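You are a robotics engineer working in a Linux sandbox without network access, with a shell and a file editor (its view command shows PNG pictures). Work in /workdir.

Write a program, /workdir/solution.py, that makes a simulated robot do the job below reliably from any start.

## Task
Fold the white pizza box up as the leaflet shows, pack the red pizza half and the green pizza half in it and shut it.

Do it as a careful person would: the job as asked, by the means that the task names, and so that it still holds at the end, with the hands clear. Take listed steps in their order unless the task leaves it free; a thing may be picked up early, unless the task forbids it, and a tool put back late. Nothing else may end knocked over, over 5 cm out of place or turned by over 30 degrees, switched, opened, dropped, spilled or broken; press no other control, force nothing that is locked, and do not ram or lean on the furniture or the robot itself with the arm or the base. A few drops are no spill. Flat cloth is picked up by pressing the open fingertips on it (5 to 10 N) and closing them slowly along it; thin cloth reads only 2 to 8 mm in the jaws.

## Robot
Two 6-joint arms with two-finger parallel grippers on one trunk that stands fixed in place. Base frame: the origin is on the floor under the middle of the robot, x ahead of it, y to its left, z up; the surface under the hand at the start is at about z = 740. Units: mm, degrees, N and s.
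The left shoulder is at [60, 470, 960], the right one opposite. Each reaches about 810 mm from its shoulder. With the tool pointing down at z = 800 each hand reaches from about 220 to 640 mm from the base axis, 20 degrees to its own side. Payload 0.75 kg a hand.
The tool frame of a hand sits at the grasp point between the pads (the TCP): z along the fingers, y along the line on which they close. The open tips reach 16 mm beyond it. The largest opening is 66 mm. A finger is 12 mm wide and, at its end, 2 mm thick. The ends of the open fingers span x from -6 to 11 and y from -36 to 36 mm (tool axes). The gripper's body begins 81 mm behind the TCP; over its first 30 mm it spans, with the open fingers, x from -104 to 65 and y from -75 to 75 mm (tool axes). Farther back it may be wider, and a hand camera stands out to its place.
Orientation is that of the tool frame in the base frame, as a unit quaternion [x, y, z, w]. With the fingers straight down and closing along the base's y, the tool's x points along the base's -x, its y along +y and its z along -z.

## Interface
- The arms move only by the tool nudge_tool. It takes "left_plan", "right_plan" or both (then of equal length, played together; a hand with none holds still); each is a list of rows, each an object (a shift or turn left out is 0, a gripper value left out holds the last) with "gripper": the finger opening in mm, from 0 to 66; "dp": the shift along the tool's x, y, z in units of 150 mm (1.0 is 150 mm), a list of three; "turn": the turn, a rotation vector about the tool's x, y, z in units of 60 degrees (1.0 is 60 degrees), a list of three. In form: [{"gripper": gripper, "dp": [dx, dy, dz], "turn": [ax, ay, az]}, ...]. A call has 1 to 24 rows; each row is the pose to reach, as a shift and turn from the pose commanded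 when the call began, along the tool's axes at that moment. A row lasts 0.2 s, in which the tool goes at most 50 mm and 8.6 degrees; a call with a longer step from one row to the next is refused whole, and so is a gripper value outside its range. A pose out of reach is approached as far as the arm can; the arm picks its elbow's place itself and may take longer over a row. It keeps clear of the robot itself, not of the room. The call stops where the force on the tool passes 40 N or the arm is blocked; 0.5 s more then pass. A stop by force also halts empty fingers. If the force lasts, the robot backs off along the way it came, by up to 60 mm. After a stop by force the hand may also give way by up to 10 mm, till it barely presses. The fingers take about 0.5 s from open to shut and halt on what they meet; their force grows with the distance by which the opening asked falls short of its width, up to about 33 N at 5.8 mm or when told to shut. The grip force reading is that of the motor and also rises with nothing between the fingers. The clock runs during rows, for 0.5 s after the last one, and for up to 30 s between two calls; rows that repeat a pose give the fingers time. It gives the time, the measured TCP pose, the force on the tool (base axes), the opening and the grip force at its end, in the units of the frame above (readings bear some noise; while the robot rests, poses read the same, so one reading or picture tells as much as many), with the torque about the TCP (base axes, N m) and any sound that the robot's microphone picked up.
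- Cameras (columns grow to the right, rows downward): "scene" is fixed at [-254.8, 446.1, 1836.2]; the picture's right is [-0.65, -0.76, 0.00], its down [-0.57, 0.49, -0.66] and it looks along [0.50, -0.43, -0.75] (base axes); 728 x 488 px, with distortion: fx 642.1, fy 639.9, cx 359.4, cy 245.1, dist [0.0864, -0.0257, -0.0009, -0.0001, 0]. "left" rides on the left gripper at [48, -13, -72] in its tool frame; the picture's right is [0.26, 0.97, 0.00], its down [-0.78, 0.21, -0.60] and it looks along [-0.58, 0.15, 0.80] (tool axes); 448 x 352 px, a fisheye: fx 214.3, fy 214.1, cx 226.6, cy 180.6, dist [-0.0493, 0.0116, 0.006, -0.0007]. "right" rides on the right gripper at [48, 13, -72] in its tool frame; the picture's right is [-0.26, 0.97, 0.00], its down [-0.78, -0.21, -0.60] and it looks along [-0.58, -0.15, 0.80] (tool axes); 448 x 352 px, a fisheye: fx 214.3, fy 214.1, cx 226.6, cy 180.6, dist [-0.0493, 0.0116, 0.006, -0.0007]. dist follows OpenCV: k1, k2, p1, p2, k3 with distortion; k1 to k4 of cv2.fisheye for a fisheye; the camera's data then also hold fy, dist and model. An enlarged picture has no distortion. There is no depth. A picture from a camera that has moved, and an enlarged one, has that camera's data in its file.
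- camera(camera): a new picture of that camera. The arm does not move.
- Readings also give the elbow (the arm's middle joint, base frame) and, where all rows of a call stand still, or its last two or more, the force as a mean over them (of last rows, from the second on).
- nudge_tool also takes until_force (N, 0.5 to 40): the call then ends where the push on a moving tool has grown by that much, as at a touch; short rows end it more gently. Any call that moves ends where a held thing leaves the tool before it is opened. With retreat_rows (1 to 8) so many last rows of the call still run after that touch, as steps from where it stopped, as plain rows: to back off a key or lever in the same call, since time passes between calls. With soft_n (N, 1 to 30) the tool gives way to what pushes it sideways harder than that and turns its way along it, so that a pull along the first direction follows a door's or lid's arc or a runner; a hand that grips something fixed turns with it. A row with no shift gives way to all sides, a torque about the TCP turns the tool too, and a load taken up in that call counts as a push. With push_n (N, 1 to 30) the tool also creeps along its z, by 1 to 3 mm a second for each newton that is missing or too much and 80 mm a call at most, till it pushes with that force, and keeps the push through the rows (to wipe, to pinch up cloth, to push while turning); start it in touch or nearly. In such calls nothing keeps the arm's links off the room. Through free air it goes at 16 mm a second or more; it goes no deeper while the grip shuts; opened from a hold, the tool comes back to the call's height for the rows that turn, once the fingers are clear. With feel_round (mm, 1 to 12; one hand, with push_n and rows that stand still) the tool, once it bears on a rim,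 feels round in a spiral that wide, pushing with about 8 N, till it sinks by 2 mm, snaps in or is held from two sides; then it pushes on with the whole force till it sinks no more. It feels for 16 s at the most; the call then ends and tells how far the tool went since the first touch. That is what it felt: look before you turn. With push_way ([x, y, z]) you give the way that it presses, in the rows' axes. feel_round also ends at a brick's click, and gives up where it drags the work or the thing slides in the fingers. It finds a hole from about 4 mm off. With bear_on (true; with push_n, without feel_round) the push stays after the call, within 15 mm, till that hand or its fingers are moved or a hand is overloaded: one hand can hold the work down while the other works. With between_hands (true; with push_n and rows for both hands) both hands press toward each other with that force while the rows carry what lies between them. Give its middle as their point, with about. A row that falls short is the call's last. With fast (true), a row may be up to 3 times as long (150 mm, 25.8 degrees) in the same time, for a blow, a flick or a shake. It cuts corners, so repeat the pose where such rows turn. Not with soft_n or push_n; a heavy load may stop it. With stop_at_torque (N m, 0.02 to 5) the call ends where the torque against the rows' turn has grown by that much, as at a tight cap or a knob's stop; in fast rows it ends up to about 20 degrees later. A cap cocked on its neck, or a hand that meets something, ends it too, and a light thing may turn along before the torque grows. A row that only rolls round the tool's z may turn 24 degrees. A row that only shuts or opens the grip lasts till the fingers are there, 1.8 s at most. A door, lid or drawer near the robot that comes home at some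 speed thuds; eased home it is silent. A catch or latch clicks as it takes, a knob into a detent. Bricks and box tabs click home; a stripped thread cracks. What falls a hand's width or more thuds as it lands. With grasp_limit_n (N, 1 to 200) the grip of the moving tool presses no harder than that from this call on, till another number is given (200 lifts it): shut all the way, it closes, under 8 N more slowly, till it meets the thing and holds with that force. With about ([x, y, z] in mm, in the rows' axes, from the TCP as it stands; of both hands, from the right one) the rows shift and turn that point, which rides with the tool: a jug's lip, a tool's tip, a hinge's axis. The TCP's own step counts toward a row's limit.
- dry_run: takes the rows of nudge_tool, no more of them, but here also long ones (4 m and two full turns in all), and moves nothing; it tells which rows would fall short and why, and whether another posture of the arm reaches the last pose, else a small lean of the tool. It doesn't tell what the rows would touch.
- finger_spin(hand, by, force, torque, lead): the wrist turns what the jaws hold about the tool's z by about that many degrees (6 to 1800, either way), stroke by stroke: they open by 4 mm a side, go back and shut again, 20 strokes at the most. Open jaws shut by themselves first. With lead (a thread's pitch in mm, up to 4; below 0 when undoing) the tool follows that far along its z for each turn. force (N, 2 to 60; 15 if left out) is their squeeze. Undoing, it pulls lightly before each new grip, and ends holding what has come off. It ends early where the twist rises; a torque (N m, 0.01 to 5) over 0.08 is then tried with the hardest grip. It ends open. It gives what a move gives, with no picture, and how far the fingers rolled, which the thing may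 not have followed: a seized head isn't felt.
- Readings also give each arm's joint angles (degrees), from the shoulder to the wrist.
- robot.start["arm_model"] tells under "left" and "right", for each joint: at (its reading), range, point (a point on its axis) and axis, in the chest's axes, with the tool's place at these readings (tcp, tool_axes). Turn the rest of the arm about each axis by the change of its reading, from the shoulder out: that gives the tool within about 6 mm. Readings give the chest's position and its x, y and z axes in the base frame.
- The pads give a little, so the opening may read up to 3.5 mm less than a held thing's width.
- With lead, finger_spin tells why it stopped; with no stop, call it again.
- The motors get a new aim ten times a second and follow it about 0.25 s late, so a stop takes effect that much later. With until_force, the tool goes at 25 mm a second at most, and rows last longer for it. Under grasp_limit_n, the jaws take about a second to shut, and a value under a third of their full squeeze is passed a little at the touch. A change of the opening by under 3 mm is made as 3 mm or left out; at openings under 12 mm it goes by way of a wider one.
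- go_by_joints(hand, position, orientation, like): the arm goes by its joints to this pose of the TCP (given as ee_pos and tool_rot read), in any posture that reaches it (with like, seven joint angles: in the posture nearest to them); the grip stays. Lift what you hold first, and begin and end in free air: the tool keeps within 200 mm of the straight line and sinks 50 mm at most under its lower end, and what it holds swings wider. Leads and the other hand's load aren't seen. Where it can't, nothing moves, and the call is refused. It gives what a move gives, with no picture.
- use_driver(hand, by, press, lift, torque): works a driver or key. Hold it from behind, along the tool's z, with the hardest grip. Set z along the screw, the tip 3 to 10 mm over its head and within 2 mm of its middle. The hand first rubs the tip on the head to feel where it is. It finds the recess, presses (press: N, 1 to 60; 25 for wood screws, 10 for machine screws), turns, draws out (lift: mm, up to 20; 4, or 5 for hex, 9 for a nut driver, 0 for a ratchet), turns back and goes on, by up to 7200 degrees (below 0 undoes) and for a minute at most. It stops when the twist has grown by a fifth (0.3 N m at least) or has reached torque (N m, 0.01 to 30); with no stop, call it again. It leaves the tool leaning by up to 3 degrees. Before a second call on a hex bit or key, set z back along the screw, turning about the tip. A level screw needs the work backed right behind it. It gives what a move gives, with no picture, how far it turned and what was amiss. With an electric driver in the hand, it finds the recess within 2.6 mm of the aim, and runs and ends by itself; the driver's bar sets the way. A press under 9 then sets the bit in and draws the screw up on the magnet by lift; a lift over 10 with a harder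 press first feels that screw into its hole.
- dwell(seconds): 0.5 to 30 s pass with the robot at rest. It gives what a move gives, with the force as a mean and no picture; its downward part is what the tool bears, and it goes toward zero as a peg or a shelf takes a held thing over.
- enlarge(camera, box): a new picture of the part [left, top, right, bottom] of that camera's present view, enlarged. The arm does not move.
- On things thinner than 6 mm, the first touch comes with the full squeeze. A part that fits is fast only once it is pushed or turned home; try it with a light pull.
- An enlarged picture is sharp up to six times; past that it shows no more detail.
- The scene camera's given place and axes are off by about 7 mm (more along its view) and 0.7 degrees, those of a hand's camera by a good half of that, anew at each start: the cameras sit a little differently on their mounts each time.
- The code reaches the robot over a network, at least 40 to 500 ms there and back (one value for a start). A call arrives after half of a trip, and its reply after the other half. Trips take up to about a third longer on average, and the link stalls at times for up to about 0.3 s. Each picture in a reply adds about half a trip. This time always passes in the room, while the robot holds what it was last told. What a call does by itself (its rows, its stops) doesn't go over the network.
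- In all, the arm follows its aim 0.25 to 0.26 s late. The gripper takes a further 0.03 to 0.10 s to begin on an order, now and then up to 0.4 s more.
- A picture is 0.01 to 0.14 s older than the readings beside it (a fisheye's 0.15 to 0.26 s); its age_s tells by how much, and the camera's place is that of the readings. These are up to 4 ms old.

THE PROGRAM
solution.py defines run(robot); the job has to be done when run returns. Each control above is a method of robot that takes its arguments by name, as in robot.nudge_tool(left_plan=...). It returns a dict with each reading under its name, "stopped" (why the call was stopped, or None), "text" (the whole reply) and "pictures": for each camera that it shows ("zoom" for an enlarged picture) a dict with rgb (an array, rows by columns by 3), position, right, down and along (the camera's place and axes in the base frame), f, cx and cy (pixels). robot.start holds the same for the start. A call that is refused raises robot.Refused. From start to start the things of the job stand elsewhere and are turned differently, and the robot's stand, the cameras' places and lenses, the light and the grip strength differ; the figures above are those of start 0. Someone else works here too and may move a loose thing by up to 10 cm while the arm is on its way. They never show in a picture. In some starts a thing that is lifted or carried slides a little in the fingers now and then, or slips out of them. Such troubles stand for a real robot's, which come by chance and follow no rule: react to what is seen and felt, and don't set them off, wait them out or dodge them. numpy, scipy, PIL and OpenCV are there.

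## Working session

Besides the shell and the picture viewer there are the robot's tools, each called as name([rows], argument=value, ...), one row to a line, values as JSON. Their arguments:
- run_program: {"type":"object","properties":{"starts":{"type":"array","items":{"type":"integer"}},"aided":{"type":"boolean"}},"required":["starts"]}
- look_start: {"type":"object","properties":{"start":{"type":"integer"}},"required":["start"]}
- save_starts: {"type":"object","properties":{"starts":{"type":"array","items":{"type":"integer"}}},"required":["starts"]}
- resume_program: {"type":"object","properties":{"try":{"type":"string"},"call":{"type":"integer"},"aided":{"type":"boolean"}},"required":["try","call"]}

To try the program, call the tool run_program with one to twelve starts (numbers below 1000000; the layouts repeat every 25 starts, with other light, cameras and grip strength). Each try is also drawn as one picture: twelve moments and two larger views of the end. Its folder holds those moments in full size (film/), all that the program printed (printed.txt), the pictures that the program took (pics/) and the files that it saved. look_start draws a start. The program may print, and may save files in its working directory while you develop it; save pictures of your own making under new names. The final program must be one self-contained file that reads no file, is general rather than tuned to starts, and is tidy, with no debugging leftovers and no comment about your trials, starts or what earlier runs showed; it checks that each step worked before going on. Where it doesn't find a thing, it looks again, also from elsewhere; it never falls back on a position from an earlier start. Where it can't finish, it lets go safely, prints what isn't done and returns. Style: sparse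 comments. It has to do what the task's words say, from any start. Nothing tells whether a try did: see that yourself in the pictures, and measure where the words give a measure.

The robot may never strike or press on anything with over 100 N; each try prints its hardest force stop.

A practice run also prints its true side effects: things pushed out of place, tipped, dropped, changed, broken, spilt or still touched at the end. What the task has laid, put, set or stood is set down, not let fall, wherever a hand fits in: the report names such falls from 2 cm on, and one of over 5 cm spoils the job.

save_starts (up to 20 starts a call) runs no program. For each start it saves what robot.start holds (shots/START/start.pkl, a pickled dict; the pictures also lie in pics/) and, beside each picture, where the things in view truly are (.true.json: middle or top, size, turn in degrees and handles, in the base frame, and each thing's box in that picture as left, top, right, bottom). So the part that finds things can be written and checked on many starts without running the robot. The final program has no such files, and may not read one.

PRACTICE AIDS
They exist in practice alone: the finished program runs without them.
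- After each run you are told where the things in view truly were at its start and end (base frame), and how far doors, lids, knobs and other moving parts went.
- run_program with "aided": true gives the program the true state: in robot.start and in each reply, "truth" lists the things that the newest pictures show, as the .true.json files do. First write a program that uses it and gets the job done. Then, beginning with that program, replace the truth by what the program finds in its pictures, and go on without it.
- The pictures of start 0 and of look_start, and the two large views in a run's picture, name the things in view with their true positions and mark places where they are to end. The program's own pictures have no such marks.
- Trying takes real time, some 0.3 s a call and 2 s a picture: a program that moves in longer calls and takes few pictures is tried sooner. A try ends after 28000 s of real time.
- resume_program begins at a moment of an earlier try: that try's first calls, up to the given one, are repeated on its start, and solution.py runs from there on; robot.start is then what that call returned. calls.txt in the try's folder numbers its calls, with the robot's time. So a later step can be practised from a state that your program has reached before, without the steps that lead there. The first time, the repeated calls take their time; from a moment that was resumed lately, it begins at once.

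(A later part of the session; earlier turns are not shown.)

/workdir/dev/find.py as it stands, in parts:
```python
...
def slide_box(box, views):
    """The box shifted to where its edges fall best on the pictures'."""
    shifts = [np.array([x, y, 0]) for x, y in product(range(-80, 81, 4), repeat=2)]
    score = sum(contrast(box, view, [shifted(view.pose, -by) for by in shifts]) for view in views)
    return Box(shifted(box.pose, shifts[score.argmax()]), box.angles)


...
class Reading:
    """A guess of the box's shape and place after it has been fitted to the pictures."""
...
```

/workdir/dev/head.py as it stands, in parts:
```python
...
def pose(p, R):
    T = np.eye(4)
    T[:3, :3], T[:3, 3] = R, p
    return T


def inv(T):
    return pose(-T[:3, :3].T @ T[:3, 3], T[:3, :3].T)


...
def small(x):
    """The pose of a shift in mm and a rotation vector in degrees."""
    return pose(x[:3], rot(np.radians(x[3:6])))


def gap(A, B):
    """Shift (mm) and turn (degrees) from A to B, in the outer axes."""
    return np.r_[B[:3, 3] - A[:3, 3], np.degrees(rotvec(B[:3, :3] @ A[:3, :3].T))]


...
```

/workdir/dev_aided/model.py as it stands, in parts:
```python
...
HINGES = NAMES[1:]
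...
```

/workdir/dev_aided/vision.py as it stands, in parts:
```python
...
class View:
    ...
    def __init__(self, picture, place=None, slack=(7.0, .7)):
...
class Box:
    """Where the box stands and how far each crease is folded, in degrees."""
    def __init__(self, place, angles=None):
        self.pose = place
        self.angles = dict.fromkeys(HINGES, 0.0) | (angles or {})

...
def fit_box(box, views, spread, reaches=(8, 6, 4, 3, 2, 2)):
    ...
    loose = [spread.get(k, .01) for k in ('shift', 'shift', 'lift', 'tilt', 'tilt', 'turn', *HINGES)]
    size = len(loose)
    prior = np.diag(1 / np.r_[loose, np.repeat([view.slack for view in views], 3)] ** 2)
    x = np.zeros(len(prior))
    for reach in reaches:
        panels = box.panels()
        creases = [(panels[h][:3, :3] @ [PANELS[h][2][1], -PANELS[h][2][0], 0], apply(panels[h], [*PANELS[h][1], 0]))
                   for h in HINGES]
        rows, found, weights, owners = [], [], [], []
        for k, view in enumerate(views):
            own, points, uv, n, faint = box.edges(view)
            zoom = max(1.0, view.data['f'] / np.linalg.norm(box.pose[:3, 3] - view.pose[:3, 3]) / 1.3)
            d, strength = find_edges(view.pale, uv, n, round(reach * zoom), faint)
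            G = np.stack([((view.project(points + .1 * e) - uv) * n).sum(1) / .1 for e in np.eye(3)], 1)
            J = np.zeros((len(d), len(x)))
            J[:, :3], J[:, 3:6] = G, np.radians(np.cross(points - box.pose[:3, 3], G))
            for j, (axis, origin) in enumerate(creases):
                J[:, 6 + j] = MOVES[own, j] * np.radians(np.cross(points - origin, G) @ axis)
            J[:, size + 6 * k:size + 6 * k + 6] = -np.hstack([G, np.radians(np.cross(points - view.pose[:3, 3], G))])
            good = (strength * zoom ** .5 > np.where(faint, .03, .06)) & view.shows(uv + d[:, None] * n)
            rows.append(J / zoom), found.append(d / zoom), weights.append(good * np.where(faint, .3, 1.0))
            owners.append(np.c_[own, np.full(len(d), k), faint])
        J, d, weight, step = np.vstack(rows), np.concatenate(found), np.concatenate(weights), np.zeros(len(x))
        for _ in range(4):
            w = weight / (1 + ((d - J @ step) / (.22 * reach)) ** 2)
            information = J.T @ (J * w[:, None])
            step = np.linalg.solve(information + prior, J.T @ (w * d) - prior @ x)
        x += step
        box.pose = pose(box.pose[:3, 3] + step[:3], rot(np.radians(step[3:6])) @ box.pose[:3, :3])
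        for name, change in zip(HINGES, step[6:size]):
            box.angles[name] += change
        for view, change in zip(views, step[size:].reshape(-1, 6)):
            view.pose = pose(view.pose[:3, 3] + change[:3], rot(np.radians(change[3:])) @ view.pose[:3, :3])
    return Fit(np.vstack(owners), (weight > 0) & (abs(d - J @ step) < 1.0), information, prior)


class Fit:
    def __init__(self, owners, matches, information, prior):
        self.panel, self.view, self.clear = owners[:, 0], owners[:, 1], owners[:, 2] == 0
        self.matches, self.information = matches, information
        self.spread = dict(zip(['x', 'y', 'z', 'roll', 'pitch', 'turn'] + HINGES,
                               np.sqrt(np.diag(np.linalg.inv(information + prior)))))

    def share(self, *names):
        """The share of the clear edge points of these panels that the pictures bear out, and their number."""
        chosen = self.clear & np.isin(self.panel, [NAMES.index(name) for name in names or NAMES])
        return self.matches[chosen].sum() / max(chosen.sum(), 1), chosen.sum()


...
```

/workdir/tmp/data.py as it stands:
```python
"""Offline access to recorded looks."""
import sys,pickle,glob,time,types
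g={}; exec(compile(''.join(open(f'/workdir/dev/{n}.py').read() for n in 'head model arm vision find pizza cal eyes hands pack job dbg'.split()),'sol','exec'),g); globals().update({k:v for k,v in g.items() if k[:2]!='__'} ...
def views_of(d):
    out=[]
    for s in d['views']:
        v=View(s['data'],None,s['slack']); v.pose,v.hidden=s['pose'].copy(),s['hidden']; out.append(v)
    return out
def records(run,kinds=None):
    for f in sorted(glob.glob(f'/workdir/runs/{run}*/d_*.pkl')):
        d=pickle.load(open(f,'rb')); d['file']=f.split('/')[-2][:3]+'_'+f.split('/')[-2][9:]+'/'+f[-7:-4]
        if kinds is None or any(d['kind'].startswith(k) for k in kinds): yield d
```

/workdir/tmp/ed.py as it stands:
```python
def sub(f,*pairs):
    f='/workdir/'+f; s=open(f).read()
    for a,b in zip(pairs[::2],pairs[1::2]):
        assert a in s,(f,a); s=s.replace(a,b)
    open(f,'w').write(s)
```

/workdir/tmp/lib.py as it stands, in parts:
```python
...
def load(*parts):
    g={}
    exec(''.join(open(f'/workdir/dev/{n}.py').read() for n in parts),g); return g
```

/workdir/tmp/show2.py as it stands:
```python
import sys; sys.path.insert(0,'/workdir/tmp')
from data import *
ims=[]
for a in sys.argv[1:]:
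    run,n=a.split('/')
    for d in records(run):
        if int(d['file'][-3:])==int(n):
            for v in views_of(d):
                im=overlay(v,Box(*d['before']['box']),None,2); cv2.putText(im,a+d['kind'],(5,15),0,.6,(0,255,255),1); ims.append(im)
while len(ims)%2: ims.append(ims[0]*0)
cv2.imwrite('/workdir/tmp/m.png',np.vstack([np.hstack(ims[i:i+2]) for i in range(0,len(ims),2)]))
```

View /workdir/tmp/m.png

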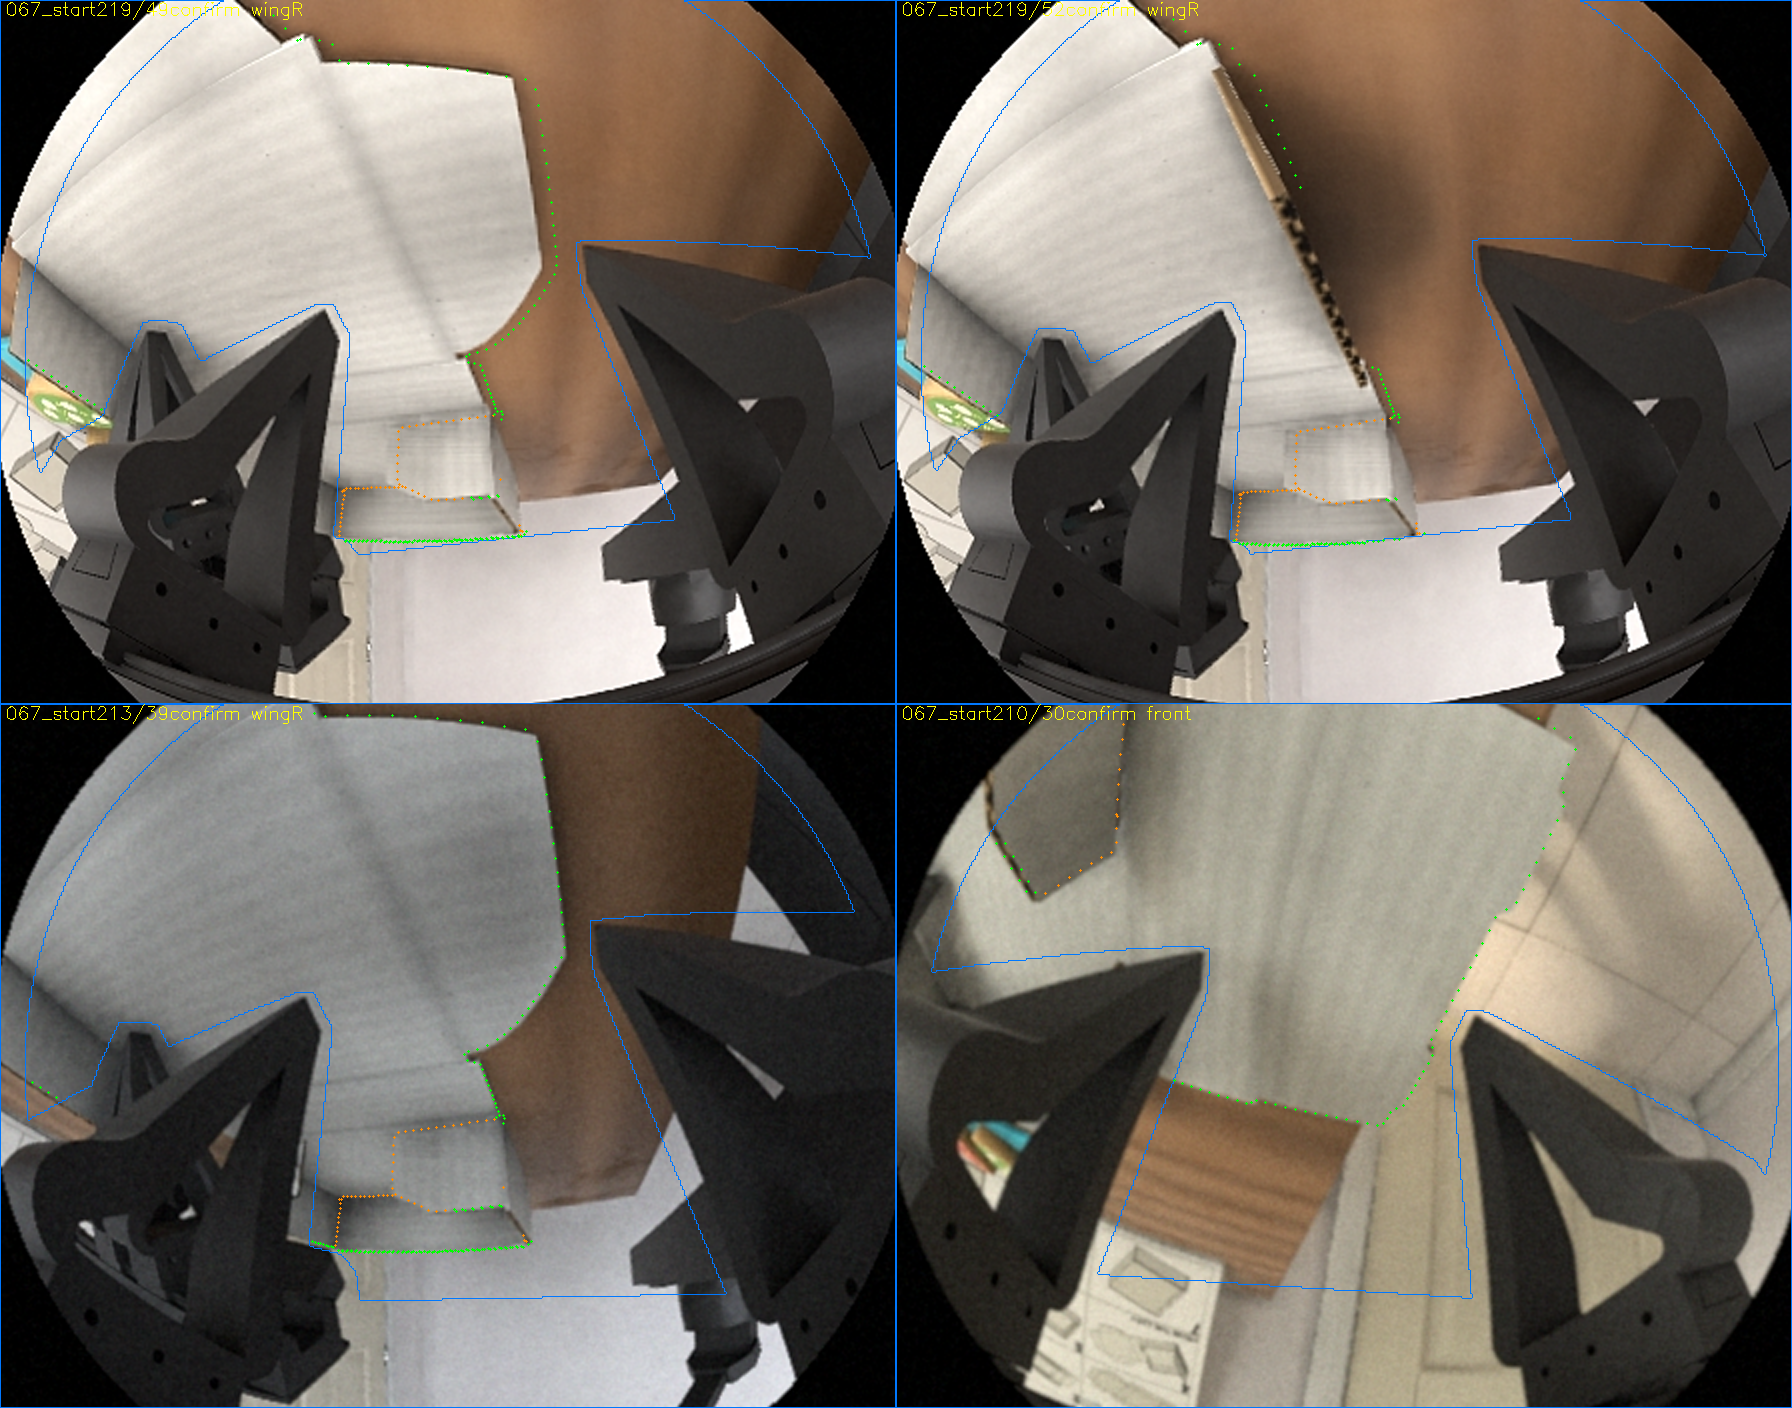

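```bash
cd /workdir && cat runs/067_start203/printed.txt | cut -c1-2500; python3 - <<'EOF'
import sys; sys.path.insert(0,'/workdir/tmp')
from data import *
for run in ('067','066_start206'):
  for d in records(run,['front','top']):
    views=views_of(d)[-2:]
    t=Box(*d['truth']); a=Box(*d['after']['box']); e=Box(*d['expected'])
    out=[]
    for b in (t,a,e):
        r=Reading(b,views,{}); out.append('%.0f/%.0f/%.0f sc %.0f sh %.2f'%(*[r.box.angles[n] for n in ('front','top','inner')],r.score,r.share))
    print(d['file'],d['kind'],'true %.0f/%.0f/%.0f'%tuple(t.angles[n] for n in ('front','top','inner')),' | '.join(out))
EOF
```

```text
first [ 4. -2.  0.] gauge [ 0. -1. -1.] box 410 -55 31 near 367 board 536 (542)
5 place  ; 7 place  ; 10 sideL =93 fearL=-40 bearL=-41 ; 13 sideR =92 fearR=-32 bearR=-32 ; 15 place  ; 18 bearR =94 ; 21 fearR =92 ; 24 bearL sideL=85 =90 ; 27 fearL =91 ; 30 front =1 c0 ;    stop 319 fold_front:1460 row 3 (left hand): the held thing left the tool; the co
33 front =88 top=47 inner=47 c0  !top:79>47 inner:100>47; 36 front =90 top=90 inner=90 c2  !top:82>90; 38 top =90 c2 ; 40 place  ; 43 wingL =93 ; 46 wingR =91 ; 49 flap =55 ; 52 back =41 lid=6  ![-5.1  0.4  0.3]; 54 place  ; 57 red  [ 5. -3. -1.] ; 59 aside  [35. -3. -0.] ;    stop 595 pack:1354 row 11 (left hand): the held thing left the tool; the c
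green: stopped in row 11 (left hand): the held thing left the tool; the commanded pose is now the measured one
61 green  [35. -3. -0.] [ 215.   37. -114.] ; 64 green  [35. -2. -0.] [-35.  -0. 176.] ; 67 lid back=86 =98 flap=84 bearR=124  !bearR:90>124; The box is folded, packed and shut.
067_203/030 front true 0/1/-1 1/1/-2 sc 1343 sh 0.82 | 1/-1/-1 sc 1368 sh 0.84 | 97/92/92 sc 1001 sh 0.73
067_203/033 front true 90/79/100 90/79/100 sc 1062 sh 0.79 | 89/47/45 sc 1070 sh 0.78 | 90/91/91 sc 1060 sh 0.83
067_203/036 front true 89/82/97 89/83/98 sc 1061 sh 0.81 | 89/91/91 sc 1059 sh 0.81 | 89/91/91 sc 1057 sh 0.82
067_203/038 top true 89/92/87 89/92/88 sc 1068 sh 0.84 | 89/90/90 sc 1001 sh 0.87 | 89/90/90 sc 997 sh 0.88
067_210/028 front true 0/0/0 0/-1/-1 sc 1345 sh 0.80 | 1/-1/-1 sc 1344 sh 0.79 | 97/92/92 sc 1056 sh 0.71
067_210/031 front true 52/57/52 53/55/52 sc 1361 sh 0.87 | 53/49/58 sc 1398 sh 0.90 | 100/91/92 sc 1013 sh 0.78
067_210/034 front true 90/78/101 90/78/102 sc 1139 sh 0.82 | 90/91/91 sc 1123 sh 0.83 | 90/91/91 sc 1146 sh 0.83
067_210/036 top true 89/91/88 90/92/89 sc 1107 sh 0.82 | 90/90/90 sc 1125 sh 0.86 | 90/90/90 sc 1124 sh 0.86
067_213/030 front true 90/77/102 91/77/103 sc 1062 sh 0.83 | 91/90/91 sc 1068 sh 0.83 | 91/90/91 sc 1062 sh 0.83
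067_213/032 top true 89/90/89 90/91/89 sc 1084 sh 0.85 | 90/90/90 sc 1083 sh 0.85 | 90/90/90 sc 1081 sh 0.85
067_219/035 front true 0/4/1 1/3/0 sc 1414 sh 0.87 | 2/1/0 sc 1413 sh 0.87 | 99/92/93 sc 1052 sh 0.76
067_219/038 front true 90/75/104 91/75/105 sc 1049 sh 0.82 | 91/91/91 sc 1036 sh 0.82 | 91/91/91 sc 1034 sh 0.82
067_219/040 top true 89/90/89 90/90/90 sc 1045 sh 0.83 | 90/90/90 sc 1028 sh 0.84 | 90/90/90 sc 1029 sh 0.84
066_206/028 front true 90/78/100 91/79/101 sc 1039 sh 0.81 | 90/90/91 sc 1102 sh 0.83 | 91/90/91 sc 1088 sh 0.81
066_206/030 top true 89/92/87 90/93/87 sc 1016 sh 0.80 | 90/90/90 sc 1018 sh 0.80 | 90/90/90 sc 1018 sh 0.81
```

```bash
cd /workdir && cat > tmp/t_drift.py <<'EOF'
import sys,pickle,glob,numpy as np
np.set_printoptions(precision=1,suppress=True,linewidth=250)
from collections import defaultdict
out=defaultdict(list)
for f in sorted(sum([glob.glob(f'/workdir/runs/{r}*/log.pkl') for r in sys.argv[1:]],[])):
    L=pickle.load(open(f,'rb')); ref=None
    for e in L:
        if 'arms' not in e or 'truth' not in e: continue
        w=e['where'].split('<')[0]
        H=[h for h,a in e['arms'].items() if a['push'][2]<-13.5 and a['width']<3]
        if w.startswith('pin') and H: h=H[0]; ref=(h,e['arms'][h]['tip'],e['truth'][0]); cur=[]; out[e['now']].append(cur); continue
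        if w.startswith(('release','hover')): ref=None
        if ref and ref[0] in e['arms']:
            h,tip,T0=ref; T=e['truth'][0]; R=e['box'][:3,:3]
            moved=(T@np.linalg.inv(T0)@np.r_[tip,1])[:3]-tip
            cur.append(np.r_[((e['arms'][h]['tip']-tip)@R)[:2],(moved@R)[:2],np.degrees(np.arctan2(*(T@np.linalg.inv(T0))[[1,0],0]))])
for k,v in out.items():
    print(k,*[np.array(c)[np.abs(np.array(c)[:,:4]).max(1).argmax()].round() for c in v if c])
EOF
python3 tmp/t_drift.py 066_start206 067; grep -n "joint 2" -B3 runs/067_start210/printed.txt | cut -c1-600 | tail -5
```

```text
sideL [-2.  0. -2.  0.  1.] [-1.  2.  0.  1. -0.] [-2.  1. -2.  1.  1.] [ 1.  1. -0.  1.  0.] [-1.  1. -2.  0.  1.] [ 0. -0.  0. -0.  0.]
sideR [ 1. -1.  2.  1.  1.] [ 1. -0.  2.  1.  1.] [ 1. -1.  2. -1.  1.] [ 2. -0.  3. -1. -0.] [ 1.  0.  2. -0.  0.]
bearR [-0. -0. -0. -0. -0.] [ 0. -0.  0.  0.  0.] [-0. -0. -0. -0. -0.] [ 0. -0.  0.  0. -0.] [-0. -0. -0. -1.  0.]
fearR [-0.  0.  0.  0.  0.] [0. 0. 0. 0. 0.] [-0. -0.  0.  0. -0.] [ 0.  0. -0. -0. -0.] [0. 0. 0. 0. 0.]
bearL [-0. -0. -1.  0.  0.] [-0.  0.  0.  0.  0.] [-0.  0. -0. -0. -0.] [ 0. -0.  0.  0. -0.] [-0. -0.  0.  0.  0.]
fearL [-0.  0. -0. -0. -0.] [0. 0. 0. 0. 0.] [-0.  0.  0.  0. -0.] [-0.  0. -0. -0. -0.] [-0.  0.  1. -0.  0.]
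front [ 0. -1.  1. -2. -1.] [ 0. -1.  2. -1. -1.] [-0. -0.  0. -1.  0.] [ 2. -3.  2. -4. -2.] [ 0.  0.  2. -1. -0.] [ 0. -0.  2. -1. -0.] [ 1. -1.  0.  0. -0.] [ 0.  0.  1.  0. -0.] [ 1. -1.  1. -2. -1.] [-0.  1.  1. -2. -0.]
wingL [-1. -0. -2. -0. -1.] [-1.  0. -2. -0. -1.] [-1. -2.  0. -1. -1.] [-2. -2. -4. -2. -3.] [-3. -1. -4. -0. -2.]
wingR [ 0.  0. -1. -0. -0.] [1. 0. 2. 0. 0.] [ 1. -0.  0.  0.  0.] [1. 0. 3. 1. 1.] [4. 0. 7. 2. 1.]
flap [ 0. -1.  2.  1.  1.] [-0.  0. -2.  0. -1.] [0. 1. 0. 1. 1.] [ 1. -0.  2. -0.  1.]
back [-0.  0. -1. -0. -1.] [ 0. -0.  1. -0.  1.] [-0. -0.  0.  0. -0.] [ 0. -0.  0. -0.  0.]
1-first [-3. -3.  0.] gauge [1. 3. 1.] box 440 -39 13 near 367 board 584 (588)
2-5 place  ; 8 sideL =94 fearL=-41 bearL=-41 ; 10 place  ; 13 sideR =93 fearR=-34 bearR=-36 ; 16 bearR =94 ; 19 fearR =93 ; 22 bearL sideL=82 =87 ; 25 fearL =90 ; 28 front =1 c0 ;    stop 301 fold_front:1460 row 3 (left hand): the held thing left the tool; the co
3:31 front =53 top=51 inner=56 c0 ; 34 front =90 top=91 inner=91 c0  !top:78>91 inner:101>91; 36 top =90 c2 ; 38 place  ; 41 wingL =90 ; wingR: left hand out of reach, approached as far as the arm can: row 9 (row 9: joint 2 at its end (1 is at the shoulder); short by 10.0 mm and 1.0 degrees)
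```

```bash
cd /workdir && python3 tmp/log.py 067_start210 front -l 275-312 | cut -c1-170;  python3 tmp/log.py 067_start213 front -l 275-300 | cut -c1-170
```

```text
276 pin:1130       || 2 0 
277 pin:1132       || 2 0 
278 pin:1133       | l tip 4 135 18 err -1 -0 -1 P 0 0 0 F 2 -0 3 w66 || 2 0 
279 pin:1133       | l tip 2 136 18 err -2 0 -1 P 0 0 0 F -3 5 -1 w66 || 2 0 
280 pin:1133       | l tip 4 134 19 err -1 -1 -0 P 0 0 0 F -1 0 -3 w66 || 2 0 
281 pin:1133       | l tip 4 134 19 err -0 -1 0 P 0 0 0 F 4 -6 -4 w66 || 2 0 
283 scoop:1157     | l tip 5 135 18 err 1 -1 0 P 0 0 0 F 1 -1 3 w66 || 2 0 
284 scoop:1158     | l tip -1 131 1 err -5 0 -4 P 0 -16 -7 F 1 10 -3 w66 || 2 0 
285 scoop:1166     | l tip 1 121 31 err -3 -5 5 P 0 -16 2 F -5 13 -2 w66 || 3 -1 inner=15 top=22
286 scoop:1173     | l tip 5 142 31 err 1 -0 -0 P 0 0 0 F 5 -7 -4 w66 || 3 -1 inner=2 top=8
287 roll_front:1434 | l tip 5 173 33 err 1 1 1 P 0 0 0 F 2 -1 2 w0 || 3 -1 
288 roll_front:1435 | l tip 2 174 5 err -2 1 1 P 0 0 0 F -5 2 4 w0 || 3 -1 
289 roll_front:1435 | l tip 4 173 4 err 0 1 0 P 0 0 0 F -4 3 5 w0 || 3 -1 
290 roll_front:1436 | l tip -0 70 75 err -0 -1 1 P -0 -2 0 F -5 7 2 w0 || 3 -1 inner=9 top=34 front=74
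291 roll_front:1438 | l tip -1 71 74 err -1 -5 1 P -0 -3 0 F 5 -4 -2 w11 || 3 -1 inner=8 top=31 front=79
292 roll_front:1438 | l tip -1 76 73 err -1 -5 3 P -0 -3 0 F 5 -6 -2 w22 || 3 -1 
293 roll_front:1438 | l tip -1 80 71 err -1 -5 3 P -0 -3 0 F 5 -5 -1 w33 || 3 -1 
294 roll_front:1438 | l tip -1 86 68 err -1 -5 3 P -0 -3 0 F 6 -6 -2 w44 || 3 -1 top=29
295 roll_front:1438 | l tip -0 91 66 err -0 -4 3 P -0 -3 0 F 6 -6 -2 w55 || 3 -1 
296 roll_front:1438 | l tip -1 96 64 err -1 -4 3 P -0 -3 0 F 5 -5 -1 w66 || 3 -1 
297 roll_front:1439 | l tip 1 66 19 err 1 2 -1 P 0 2 -3 F -4 5 6 w66 || 3 -1 front=90 top=90 inner=33 fearR=94 sideR=89 sideL=89
298 roll_front:1442 | l tip 1 61 28 err 1 -0 2 P 0 0 -1 F -4 6 3 w56 || 3 -1 top=87 inner=29
299 roll_front:1442 | l tip 1 55 27 err 1 -1 2 P 0 1 -1 F -4 6 4 w47 || 3 -1 top=90
300 roll_front:1442 | l tip 0 51 20 err 0 -2 3 P 0 1 -1 F -4 6 5 w41 || 3 -1 inner=31 top=97
301 fold_front:1460 stopped in row 3 (left hand): the held thing left the tool; 
302 fold_front:1460 | l tip 1 53 11 err 1 -2 2 P 0 1 -1 F -3 4 5 w35 || 3 -1 inner=45 fearR=91
303 fold_front:1466 | l tip 1 56 10 err 1 -1 1 P 0 0 0 F 6 -7 -3 w28 || 3 -1 inner=54
304 fold_front:1466 | l tip 1 59 10 err 1 1 1 P 0 0 3 F 5 -7 -4 w22 || 4 -1 inner=64 front=89 top=95 fearR=90
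305 fold_front:1466 | l tip 1 60 10 err 1 -1 1 P 0 0 6 F 3 -7 -6 w20 || 4 -1 inner=75 top=88
306 fold_front:1466 | l tip 1 61 11 err 1 -2 2 P 0 0 9 F 4 -4 -8 w19 || 4 -1 inner=79 top=85
307 fold_front:1466 | l tip 1 62 13 err 1 -1 4 P 0 0 12 F 5 -5 -10 w16 || 4 -1 inner=90 top=78
308 fold_front:1472 | l tip 1 63 10 err 1 -3 1 P 0 0 0 F -2 -1 6 w14 || 4 -1 inner=98 top=73
309 fold_front:1474 | l tip -0 66 8 err -0 0 -1 P 0 0 0 F -1 0 2 w26 || 4 -1 inner=92 top=76
310 fold_front:1475 | l tip -4 64 65 err -4 -2 -4 P 0 0 0 F -1 -0 -4 w26 || 3 -1 inner=52 top=57 front=52
311 release:1139   || 4 0 
312 hover:996      | l tip 0 67 120 err 0 1 -6 P 0 0 0 F 0 -1 -4 w26 || 4 0 
275 roll_front:1438 | l tip -3 89 66 err -3 -2 0 P 0 -3 0 F 5 -4 -2 w44 || 1 0 
276 roll_front:1438 | l tip -3 93 65 err -3 -3 1 P 0 -3 0 F 5 -7 -3 w54 || 1 0 
277 roll_front:1438 | l tip -3 97 63 err -3 -4 1 P 0 -3 0 F 5 -6 -3 w66 || 1 0 front=85
278 roll_front:1439 | l tip 1 66 21 err 1 3 0 P -0 2 -3 F -4 5 6 w66 || 1 0 top=90 front=90 inner=31 sideR=89
279 roll_front:1442 | l tip 1 62 28 err 1 1 2 P -0 0 -1 F -4 6 4 w56 || 1 0 top=88 inner=26
280 roll_front:1442 | l tip 1 57 28 err 1 1 4 P 0 1 -1 F -4 6 6 w47 || 1 0 top=90 inner=29 front=89 fearR=91
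281 roll_front:1442 | l tip 1 53 22 err 1 -0 5 P 0 1 -1 F -4 6 6 w41 || 1 0 inner=36 top=92
282 fold_front:1460 | l tip 1 55 12 err 1 -0 4 P 0 1 -1 F -4 7 5 w37 || 1 0 inner=51
283 fold_front:1466 | l tip 0 58 9 err 0 1 0 P 0 0 0 F 4 -5 1 w26 || 1 0 inner=64
284 fold_front:1466 | l tip -0 66 9 err -0 7 0 P 0 0 3 F 2 -1 -2 w9 || 1 0 inner=107 top=74
285 fold_front:1471 | l tip 0 66 9 err 0 0 0 P 0 0 -25 F 3 -5 25 w9 || 1 0 inner=104 top=76
286 fold_front:1472 | l tip -1 66 9 err -1 0 -0 P 0 0 0 F 1 -0 -6 w9 || 1 0 
287 fold_front:1474 | l tip -1 66 9 err -1 -0 -0 P 0 0 0 F 1 -1 -4 w26 || 1 0 inner=102
288 fold_front:1475 | l tip -1 67 67 err -1 1 -2 P 0 0 0 F -0 0 -5 w26 || 1 0 
289 release:1139   || 1 0 
290 hover:996      | l tip -1 66 124 err -1 -0 -3 P 0 0 0 F 0 -1 -5 w26 || 1 0 
291 hover:997      | l tip -40 81 215 err -0 1 0 P 0 0 0 F 6 -8 0 w26 || 1 0 
292 withdraw:1008  | l tip -41 81 215 err -1 1 0 P 0 0 0 F 3 -4 1 w66 || 1 0 
```

```bash
cd /workdir
python3 - <<'EOF'
import sys; sys.path.insert(0,'/workdir/tmp')
from ed import sub
sub('dev/vision.py',
"owners.append(np.c_[own, np.full(len(d), k), faint])","marks.append(np.c_[own, faint, np.linalg.norm(points - view.pose[:3, 3], axis=1)])",
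"rows, found, weights, owners = [], [], [], []","rows, found, weights, marks = [], [], [], []",
"return Fit(np.vstack(owners), (weight > 0) & (abs(d - J @ step) < 1.0), information, prior)","return Fit(np.vstack(marks), (weight > 0) & (abs(d - J @ step) < 1.0), information)",
'''    def __init__(self, owners, matches, information, prior):
        self.panel, self.view, self.clear = owners[:, 0], owners[:, 1], owners[:, 2] == 0
        self.matches, self.information = matches, information
        self.spread = dict(zip(['x', 'y', 'z', 'roll', 'pitch', 'turn'] + HINGES,
                               np.sqrt(np.diag(np.linalg.inv(information + prior)))))
''','''    def __init__(self, marks, matches, information):
        self.panel, self.clear, self.weight = marks[:, 0], marks[:, 1] == 0, (100 / marks[:, 2]) ** 2
        self.matches, self.information = matches, information
''',
'''        """The share of the clear edge points of these panels that the pictures bear out, and their number."""''',
'''        """The share of these panels' clear edge points that the pictures bear out, near ones counting more, and their number."""''',
"return self.matches[chosen].sum() / max(chosen.sum(), 1), chosen.sum()","return self.weight[chosen & self.matches].sum() / (self.weight[chosen].sum() + 1e-9), chosen.sum()")
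EOF
cat > tmp/t_conf2.py <<'EOF'
import sys; sys.path.insert(0,'/workdir/tmp')
from data import *
rng=np.random.default_rng(1); n=bad=0; shares=[]
def check(box,views,locked):
    r=Reading(box,views,locked); s0=r.share
    if r.share<.6:
        r=max(r,Reading(slide_box(box,views),views,locked),key=lambda r:r.score)
    return r,s0,gap(box.pose,r.box.pose)[[0,1,5]]
for run in [a for a in sys.argv[1:] if a[0]!='-']:
  for d in records(run,['confirm']):
    box=Box(*d['before']['box']); views=views_of(d); locked=d['before']['locked']
    t=gap(box.pose,d['truth'][0])[[0,1,5]]
    if '-m' in sys.argv:
        a=rng.uniform(0,7); m=rng.uniform(12,100); by=np.array([m*np.cos(a),m*np.sin(a),0,0,0,rng.normal(0,8)])
        r,s0,off=check(Box(box.pose@small(by),box.angles),views,locked); n+=1
        if not(r.count>40 and (r.share<.35 or np.hypot(*off[:2])>7 or abs(off[2])>4)): bad+=1; print(d['file'],d['kind'],len(views),'missed',by[[0,1,5]],'share %.2f n%d'%(r.share,r.count),off)
        continue
    r,s0,off=check(box,views,locked); shares.append(r.share)
    if r.share<.55 or abs(off).max()>3 or r.count<60: print(d['file'],d['kind'],len(views),'share %.2f>%.2f n%d'%(s0,r.share,r.count),off,'true',t)
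print(bad,n,np.percentile(shares or [0],[0,5,50])*100)
EOF
(OMP_NUM_THREADS=1 python3 tmp/t_conf2.py 067 066_start206 > tmp/o1.txt &  OMP_NUM_THREADS=1 python3 tmp/t_conf2.py 067 066_start206 -m > tmp/o2.txt; wait); cat tmp/o1.txt tmp/o2.txt
```

```text
067_210/012 confirm sideR 1 share 0.55>0.55 n197 [1.7 0.5 0. ] true [ 1.1  0.6 -0.3]
067_210/027 confirm front 1 share 0.51>0.51 n82 [ 0.7 -0.3 -0.1] true [ 1.8 -0.9  0.1]
067_210/030 confirm front 1 share 0.44>0.44 n77 [ 0.9  0.  -0.2] true [1.7 0.2 0.6]
067_210/058 confirm aside 1 share 0.54>0.54 n214 [ 2.   0.6 -0.2] true [ 1.9 -1.2  0.4]
067_213/031 confirm top 1 share 0.47>0.47 n124 [2.1 0.2 0.1] true [ 0.5 -0.3 -0.2]
067_219/020 confirm place 1 share 0.79>0.79 n141 [-2.3 -4.6 -0.3] true [ 1.7  0.8 -0.4]
067_219/023 confirm sideL 1 share 0.94>0.94 n107 [ 0.2  3.4 -0.2] true [ 1.5  1.2 -0.2]
067_219/044 confirm wingL 1 share 0.79>0.79 n171 [3.6 0.9 0.2] true [1.6 0.3 0.4]
067_219/049 confirm wingR 1 share 0.73>0.73 n184 [ 4.4 -1.6 -0.1] true [ 1.9 -0.1 -0.2]
067_219/052 confirm wingR 1 share 0.35>0.35 n154 [ 4.8 -1.2 -0.3] true [ 2.   0.6 -0.3]
067_219/055 confirm wingR 1 share 0.48>0.48 n164 [ 4.6 -1.8 -0.1] true [ 2.5  1.1 -0.2]
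067_219/060 confirm wingR 1 share 0.36>0.36 n170 [ 4.6 -1.9 -0.2] true [ 1.6  0.1 -0.2]
067_219/063 confirm wingR 1 share 0.41>0.41 n165 [ 4.8 -1.  -0.3] true [ 2.4  0.9 -0.1]
067_219/066 confirm wingR 1 share 0.35>0.35 n176 [ 4.6 -1.2 -0.2] true [ 1.8  0.5 -0. ]
066_206/021 confirm bearL 1 share 0.86>0.86 n178 [ 3.2  1.4 -0. ] true [1.4 1.1 0.2]
0 0 [34.7 54.5 85.7]
067_203/039 confirm place 1 missed [-19.5 -80.5 -13.2] share 0.00 n31 [ 0.  0. -0.]
067_219/041 confirm place 1 missed [-39.2 -30.5  17. ] share 0.28 n18 [24.  13.8 -1.6]
2 172 [0. 0. 0.]
```

```bash
cd /workdir && head -c 900 runs/067_start219/printed.txt; echo; python3 tmp/log.py 067_start219 place -l | grep carry | cut -c1-150 | head -24; python3 tmp/show2.py 067_start219/20 067_start219/23
```

```text
first [-9.  7.  1.] gauge [ 3. -2. -1.] box 300 115 9 near 370 board 464 (458)
5 place  [ 4. 10.  0.] ; 8 sideL =78 ; 10 place  ; 13 sideR =93 fearR=-33 bearR=-35 ; 16 bearR =96 ; 19 fearR =93 ; 21 place  ; 24 sideL =94 fearL=-39 bearL=-40 ; 27 bearL sideL=87 =89 ; 30 fearL =90 ; 32 place  ; 35 front =2 c0 ;    stop 339 fold_front:1466 row 4 (left hand): the held thing left the tool; the co
38 front =91 top=91 inner=91 c0  !top:75>91 inner:104>91; 40 top =90 c2 ; 42 place  ; 45 wingL =96 ; 47 place  ;    stop 458 turn_up:1202<fold_panel:1212<fold_wing:1488 row 7 (right hand): the held thing left the tool; the c
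50 wingR =70 ; wingR: the box has moved
53 wingR =70 [-3.  6. -0.] ; wingR: the box has moved
56 wingR =70 [-3.  6. -0.] ; 58 place  ; wingR: the box has moved
61 wingR =70 [-4.  5. -0.] ; wingR: the box has moved
64 wingR =70 [-2.  4. -0.] ; wingR: the box has moved
67 wingR =71 
80 carry:1246     | l tip 82 1 73 err -0 1 -1 P 0 0 0 F -8 8 1 w29 || 1 2 
81 carry:1246     | l tip 82 -1 74 err -1 -1 -0 P 0 0 0 F -10 7 1 w29 || 1 2 
83 carry:1248     | l tip 83 -0 30 err 1 -0 1 P 0 0 0 F 0 -1 3 w29 || 1 2 
84 carry:1248     | l tip 83 -0 29 err 1 -0 0 P 0 0 0 F 1 -2 2 w29 || 1 2 
85 carry:1249     | l tip 83 -1 29 err 0 -1 1 P 0 0 0 F 0 -1 2 w2 || 1 2 
86 carry:1251     | l tip 132 -15 30 err -0 -1 1 P 0 0 0 F -13 11 3 w2 || 49 -9 
87 carry:1251     | l tip 132 -15 30 err -0 -1 1 P 0 0 0 F -6 5 3 w2 || 50 -9 
88 carry:1251     | l tip 132 -15 30 err -0 -1 1 P 0 0 0 F -12 9 5 w2 || 50 -8 
89 carry:1251     | l tip 132 -15 29 err -0 -1 1 P 0 0 0 F -11 8 5 w2 || 50 -8 
90 carry:1253     | l tip 132 -13 26 err 0 1 -3 P 0 0 0 F 3 -2 1 w30 || 49 -8 
172 carry:1246     | l tip 83 -1 74 err -1 -1 0 P 0 0 0 F -13 12 0 w30 || 2 1 
174 carry:1248     | l tip 85 1 29 err 1 1 0 P 0 0 0 F 1 -1 3 w30 || 2 1 
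175 carry:1248     | l tip 84 -0 28 err 0 -0 -1 P 0 0 0 F -13 10 1 w30 || 2 1 
176 carry:1249     | l tip 84 -0 28 err 0 -0 -1 P 0 0 0 F -2 2 0 w2 || 3 1 sideL=75
177 carry:1251     | l tip 32 -1 28 err 3 2 -1 P 0 0 0 F 13 -10 -1 w2 || -50 -2 
178 carry:1251     | l tip 29 -3 28 err 0 1 -0 P 0 0 0 F -7 7 1 w2 || -53 -3 
179 carry:1253     | l tip 28 -3 29 err -1 1 -0 P 0 0 0 F -9 10 2 w30 || -53 -3 
255 carry:1246     | l tip 77 -1 75 err -1 -1 0 P 0 0 0 F 4 -5 -3 w30 || 1 0 
257 carry:1248     | l tip 78 -0 31 err 1 -0 1 P 0 0 0 F 0 -2 2 w30 || 1 0 
258 carry:1248     | l tip 78 -0 30 err 1 -0 0 P 0 0 0 F 1 -1 3 w30 || 1 0 
259 carry:1249     | l tip 77 -1 30 err -1 -1 0 P 0 0 0 F -3 3 1 w2 || 0 0 
260 carry:1251     | l tip 113 -1 30 err -3 -3 1 P 0 0 0 F -10 8 4 w2 || 37 3 
261 carry:1251     | l tip 118 1 30 err 1 -0 0 P 0 0 0 F 3 -5 3 w2 || 41 4 
262 carry:1253     | l tip 118 1 30 err 1 -0 0 P 0 0 0 F 0 0 3 w30 || 41 4 
```

View /workdir/tmp/m.png

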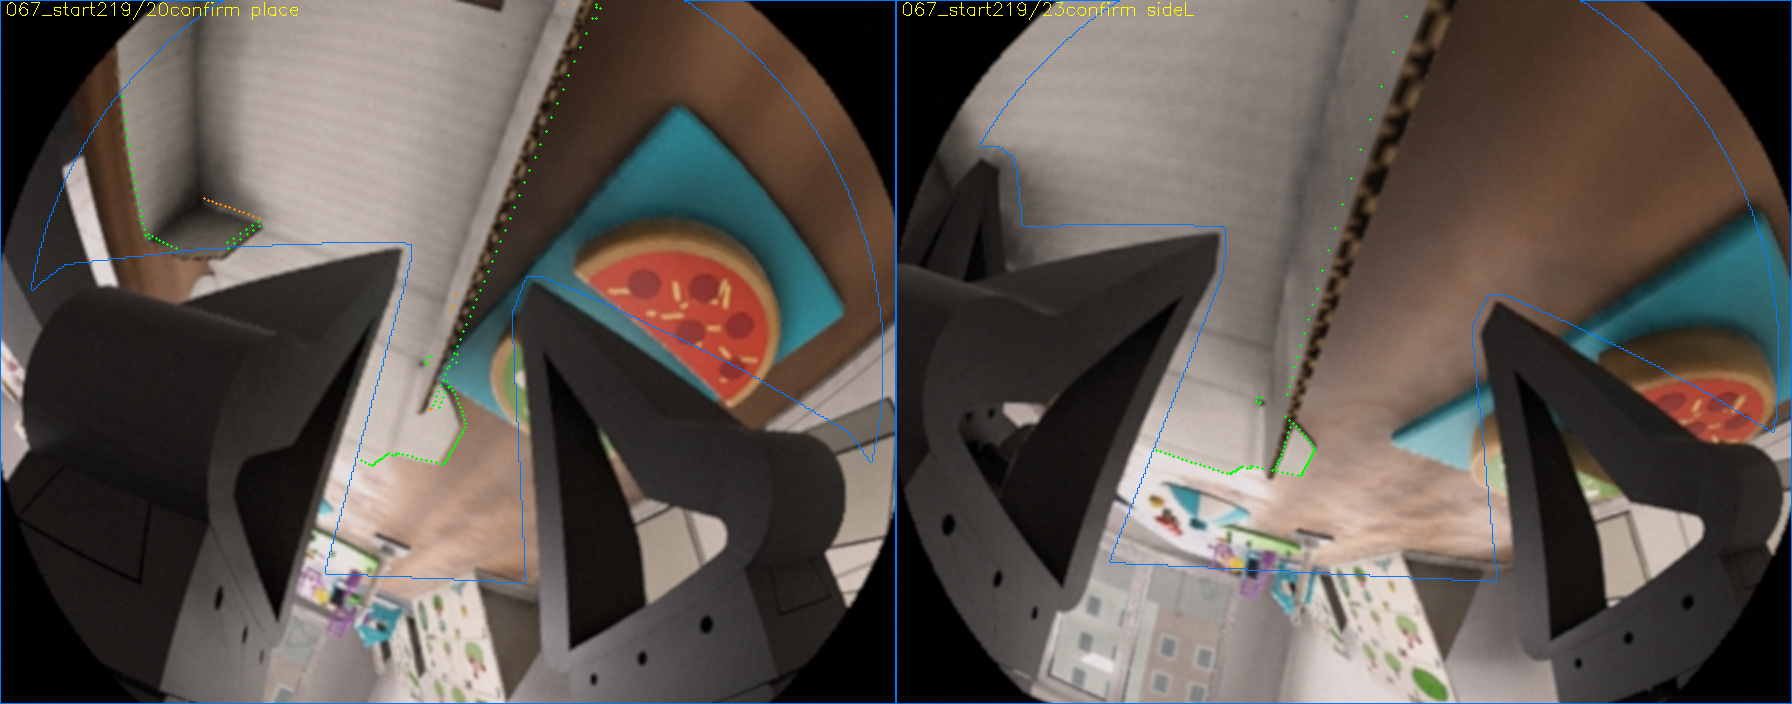

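```bash
cd /workdir && python3 - <<'EOF'
import sys; sys.path.insert(0,'/workdir/tmp')
from data import *
L=pickle.load(open('runs/067_start210/log.pkl','rb'))
for i,e in enumerate(L):
    if 'joint 2' in e['text']:
        for f in L[i-3:i+2]:
            print(f['n'],f['name'],f['where'],f['rows'],{h:(a['q'].round(),a['aimq'].round(),a['tip'].round()) for h,a in f.get('arms',{}).items() if h=='left'})
s=pickle.load(open('runs/067_start210/ck_41.pkl','rb')); print(s['arms']['left']['limits'].T, s['arms']['left']['offsets'],s['arms']['left']['bias'])
EOF
cat fake.py | head -80; cat tmp/ed.py
```

```text
413 camera hand_view:877<hand_view:1729<confirm:1073<wrapped: 0 {}
414 nudge_tool pin:1130<fold_panel:1207<fold_wing:1488 2 {'left': (array([ 49.,  67.,  37.,  29.,  61., 130.]), array([ 49.,  66.,  37.,  30.,  61., 130.]), array([416., -81., 757.]))}
415 nudge_tool pin:1130<fold_panel:1207<fold_wing:1488 1 {'left': (array([ 49.,  67.,  37.,  29.,  61., 130.]), array([ 49.,  67.,  36.,  30.,  61., 130.]), array([416., -81., 756.]))}
416 nudge_tool pin:1132<fold_panel:1207<fold_wing:1488 9 {'left': (array([ 49.,  68.,  38.,  30.,  59., 129.]), array([ 49.,  70.,  39.,  29.,  60., 130.]), array([417., -81., 745.]))}
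417 nudge_tool hover:996<withdraw:1007<pictures:1020<look:1048 6 {'left': (array([ 49.,  61.,  38.,  28.,  65., 133.]), array([ 49.,  60.,  35.,  28.,  66., 133.]), array([413., -83., 818.]))}
[[-175. -104.    2. -175. -105. -175.]
 [ 175.   70.  178.  175.  126.  175.]] [ 0.6  0.   0.1 -2.9  0.9  0.6] [ 0.   0.  -0.1  0.2 -0.2 -0.2]
"""Kinematic dry run: fake.py LAYOUT...  (reach and clearances, with ideal outcomes of each step)"""
import sys,types,traceback,pickle,glob,json
g={}; exec(compile(open('/workdir/solution.py').read(),'solution.py','exec'),g); globals().update(g)
def where():
    return '<'.join(f'{f.name}:{f.lineno}' for f in traceback.extract_stack()[::-1] if f.filename=='solution.py' and f.name not in('reach','work','move','play','step','do'))[:60]
PAIRS={}
def fplay(self,rows,grip,options):
    worst=(99,); notes=set(); job=JOB[0]
    for a,w in grip.items(): a.width=49 if 'grasp_limit_n' in options and w==0 else w
    n=max(map(len,rows.values())); near=(99,)
    try: aims={a:self.aims(a,rows[a]) for a in rows}
    except Retry: aims={a:[T for T,_ in rows[a]] for a in rows}
    for k in range(n):
        for a in rows:
            T,push=rows[a][k]; q,miss=a.joints_for(T,a.q); a.q=q; a.read=a.forward(q)[0]; a.aim=aims[a][k]; a.goal,a.push=T,push
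            if miss>3 and not any('MISS' in s for s in notes): notes.add(f'{a.hand} MISS q={q.round()}')
            if q[4]<16: notes.add(f'{a.hand} q5 small')
            if q[2]<27: notes.add(f'{a.hand} stretched')
            if abs(q[5])>165 or abs(q[3])>165: notes.add(f'{a.hand} roll limit')
            if q[4]>120: notes.add(f'{a.hand} pitch limit')
            if k%3==0 or k==n-1:
                worst=min(worst,surround(T,a.width,a.side,job.box if job.now not in('lid','back','place') else None))
                for i,h in enumerate(hand_parts(a.width,a.side)):
                    for name,o in OBST.items():
                        if not(name in('red','green','board') and job.now in('red','green','aside') and i<2): worst=min(worst,(hull_gap(apply(T,h),o)+(5 if i<2 else 0),PARTS[i],name))
        if k%3==0 or k==n-1:
            hl,hr=self.left.parts(),self.right.parts()
            worst=min(worst,min((hull_gap(x,y),(PARTS+['up','fore'])[i],(PARTS+['up','fore'])[j]) for i,x in enumerate(hl) for j,y in enumerate(hr)))
            near=min(near,near,*[(hull_gap(apply(a.aim,h),PLATFORM),PARTS[i],'platform',k,n) for a in rows for i,h in enumerate(hand_parts(a.width,a.side))])
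    if near[0]<9: notes.add('aim %.0f %s-%s row %d/%d'%near)
    if worst[0]<8: notes.add('gap %.0f %s-%s'%worst)
    if notes: print('  **',where(),*notes)
Robot.play=fplay
def fswing(self,arm,T):
    arm.q,miss=arm.joints_for(T,posture(arm,T)); arm.goal=T; arm.read=arm.aim=arm.forward(arm.q)[0]
    if miss>3: print('  ** swing miss',where())
Robot.swing=fswing
Robot.call=lambda self,name,**k:dict(text='',stopped=None,clock=0)
Job.confirm=lambda *a:None
Job.sight=lambda job,arm,half,*a:half.pose
_scoop=Job.scoop
def scoop(*a):
    _scoop(*a); return True
Job.scoop=scoop
class Stop(Exception): pass
g['hand_view']=lambda *a,**k:None; g['fit_mount']=lambda *a:None
def look(job,worked=()):
    x,y,_=job.at({'L':10,'R':-65}.get(worked[0][-1] if worked else '',-40),-45,0); job.pictures(np.clip(x,280,420),np.clip(y,-140,140),215)
def step(job,name,action,expected,worked):
    job.now=name; job.tries[name]+=1
    if VERBOSE: print(name)
    if job.tries[name]>9: raise Failed(name)
    try: action()
    except Retry as e: print('  retry',name,e)
    if job.holder: job.release()
    job.box=expected.copy()
    if name=='sideL' and not action.args[1]: job.box.angles.update(sideL=78,fearL=0,bearL=0)
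    elif name=='top': job.locked=LOCKED
    elif name in('red','green'): action.args[0].pose=job.box.pose@small([action.args[1],-2,3,0,0,0]); OBST.pop(name)
    elif name=='aside': action.args[0].pose=job.box.pose@small([35,-2,3,0,0,0])
    look(job,worked)
    if name in('back','red','aside'): job.pictures(min(job.board-40,480),-20,240,38)
Job.step=step
_plan=Job.plan
def plan(job,half,x):
    import time; t=time.time(); p=_plan(job,half,x)
    if not p: print('   no plan'); return
    arm,grip,way=p
    if VERBOSE or PACK: print('   plan',half.name,arm.hand,'lean %.0f'%np.degrees(np.arccos(-grip[2,2])),'grip',apply(grip,TIP),'side %.0f'%np.degrees(np.arcsin(abs(grip[2,1]))),'via',gap(job.box.pose,way[5])[[0,1,5]],'%.1fs'%(time.time()-t))
    return p
Job.plan=plan
VERBOSE='-v' in sys.argv; PACK='pack' in sys.argv
for i in [a for a in sys.argv[1:] if a.isdigit()]:
    print('layout',i)
    s=pickle.load(open(f'/workdir/shots/{i}/start.pkl','rb')); T={}
    for f in glob.glob(f'/workdir/shots/{i}/pics/*.true.json'):
        d=json.load(open(f))
        for x in (d if isinstance(d,list) else d.get('things',d)): T[x['name']]=x
    job=Job(types.SimpleNamespace(start=s)); JOB[:]=[job]; job.now=''; job.gauge=np.eye(4)
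    job.box=truth_box(T.values())
def sub(f,*pairs):
    f='/workdir/'+f; s=open(f).read()
    for a,b in zip(pairs[::2],pairs[1::2]):
        assert a in s,(f,a); s=s.replace(a,b)
    open(f,'w').write(s)
```

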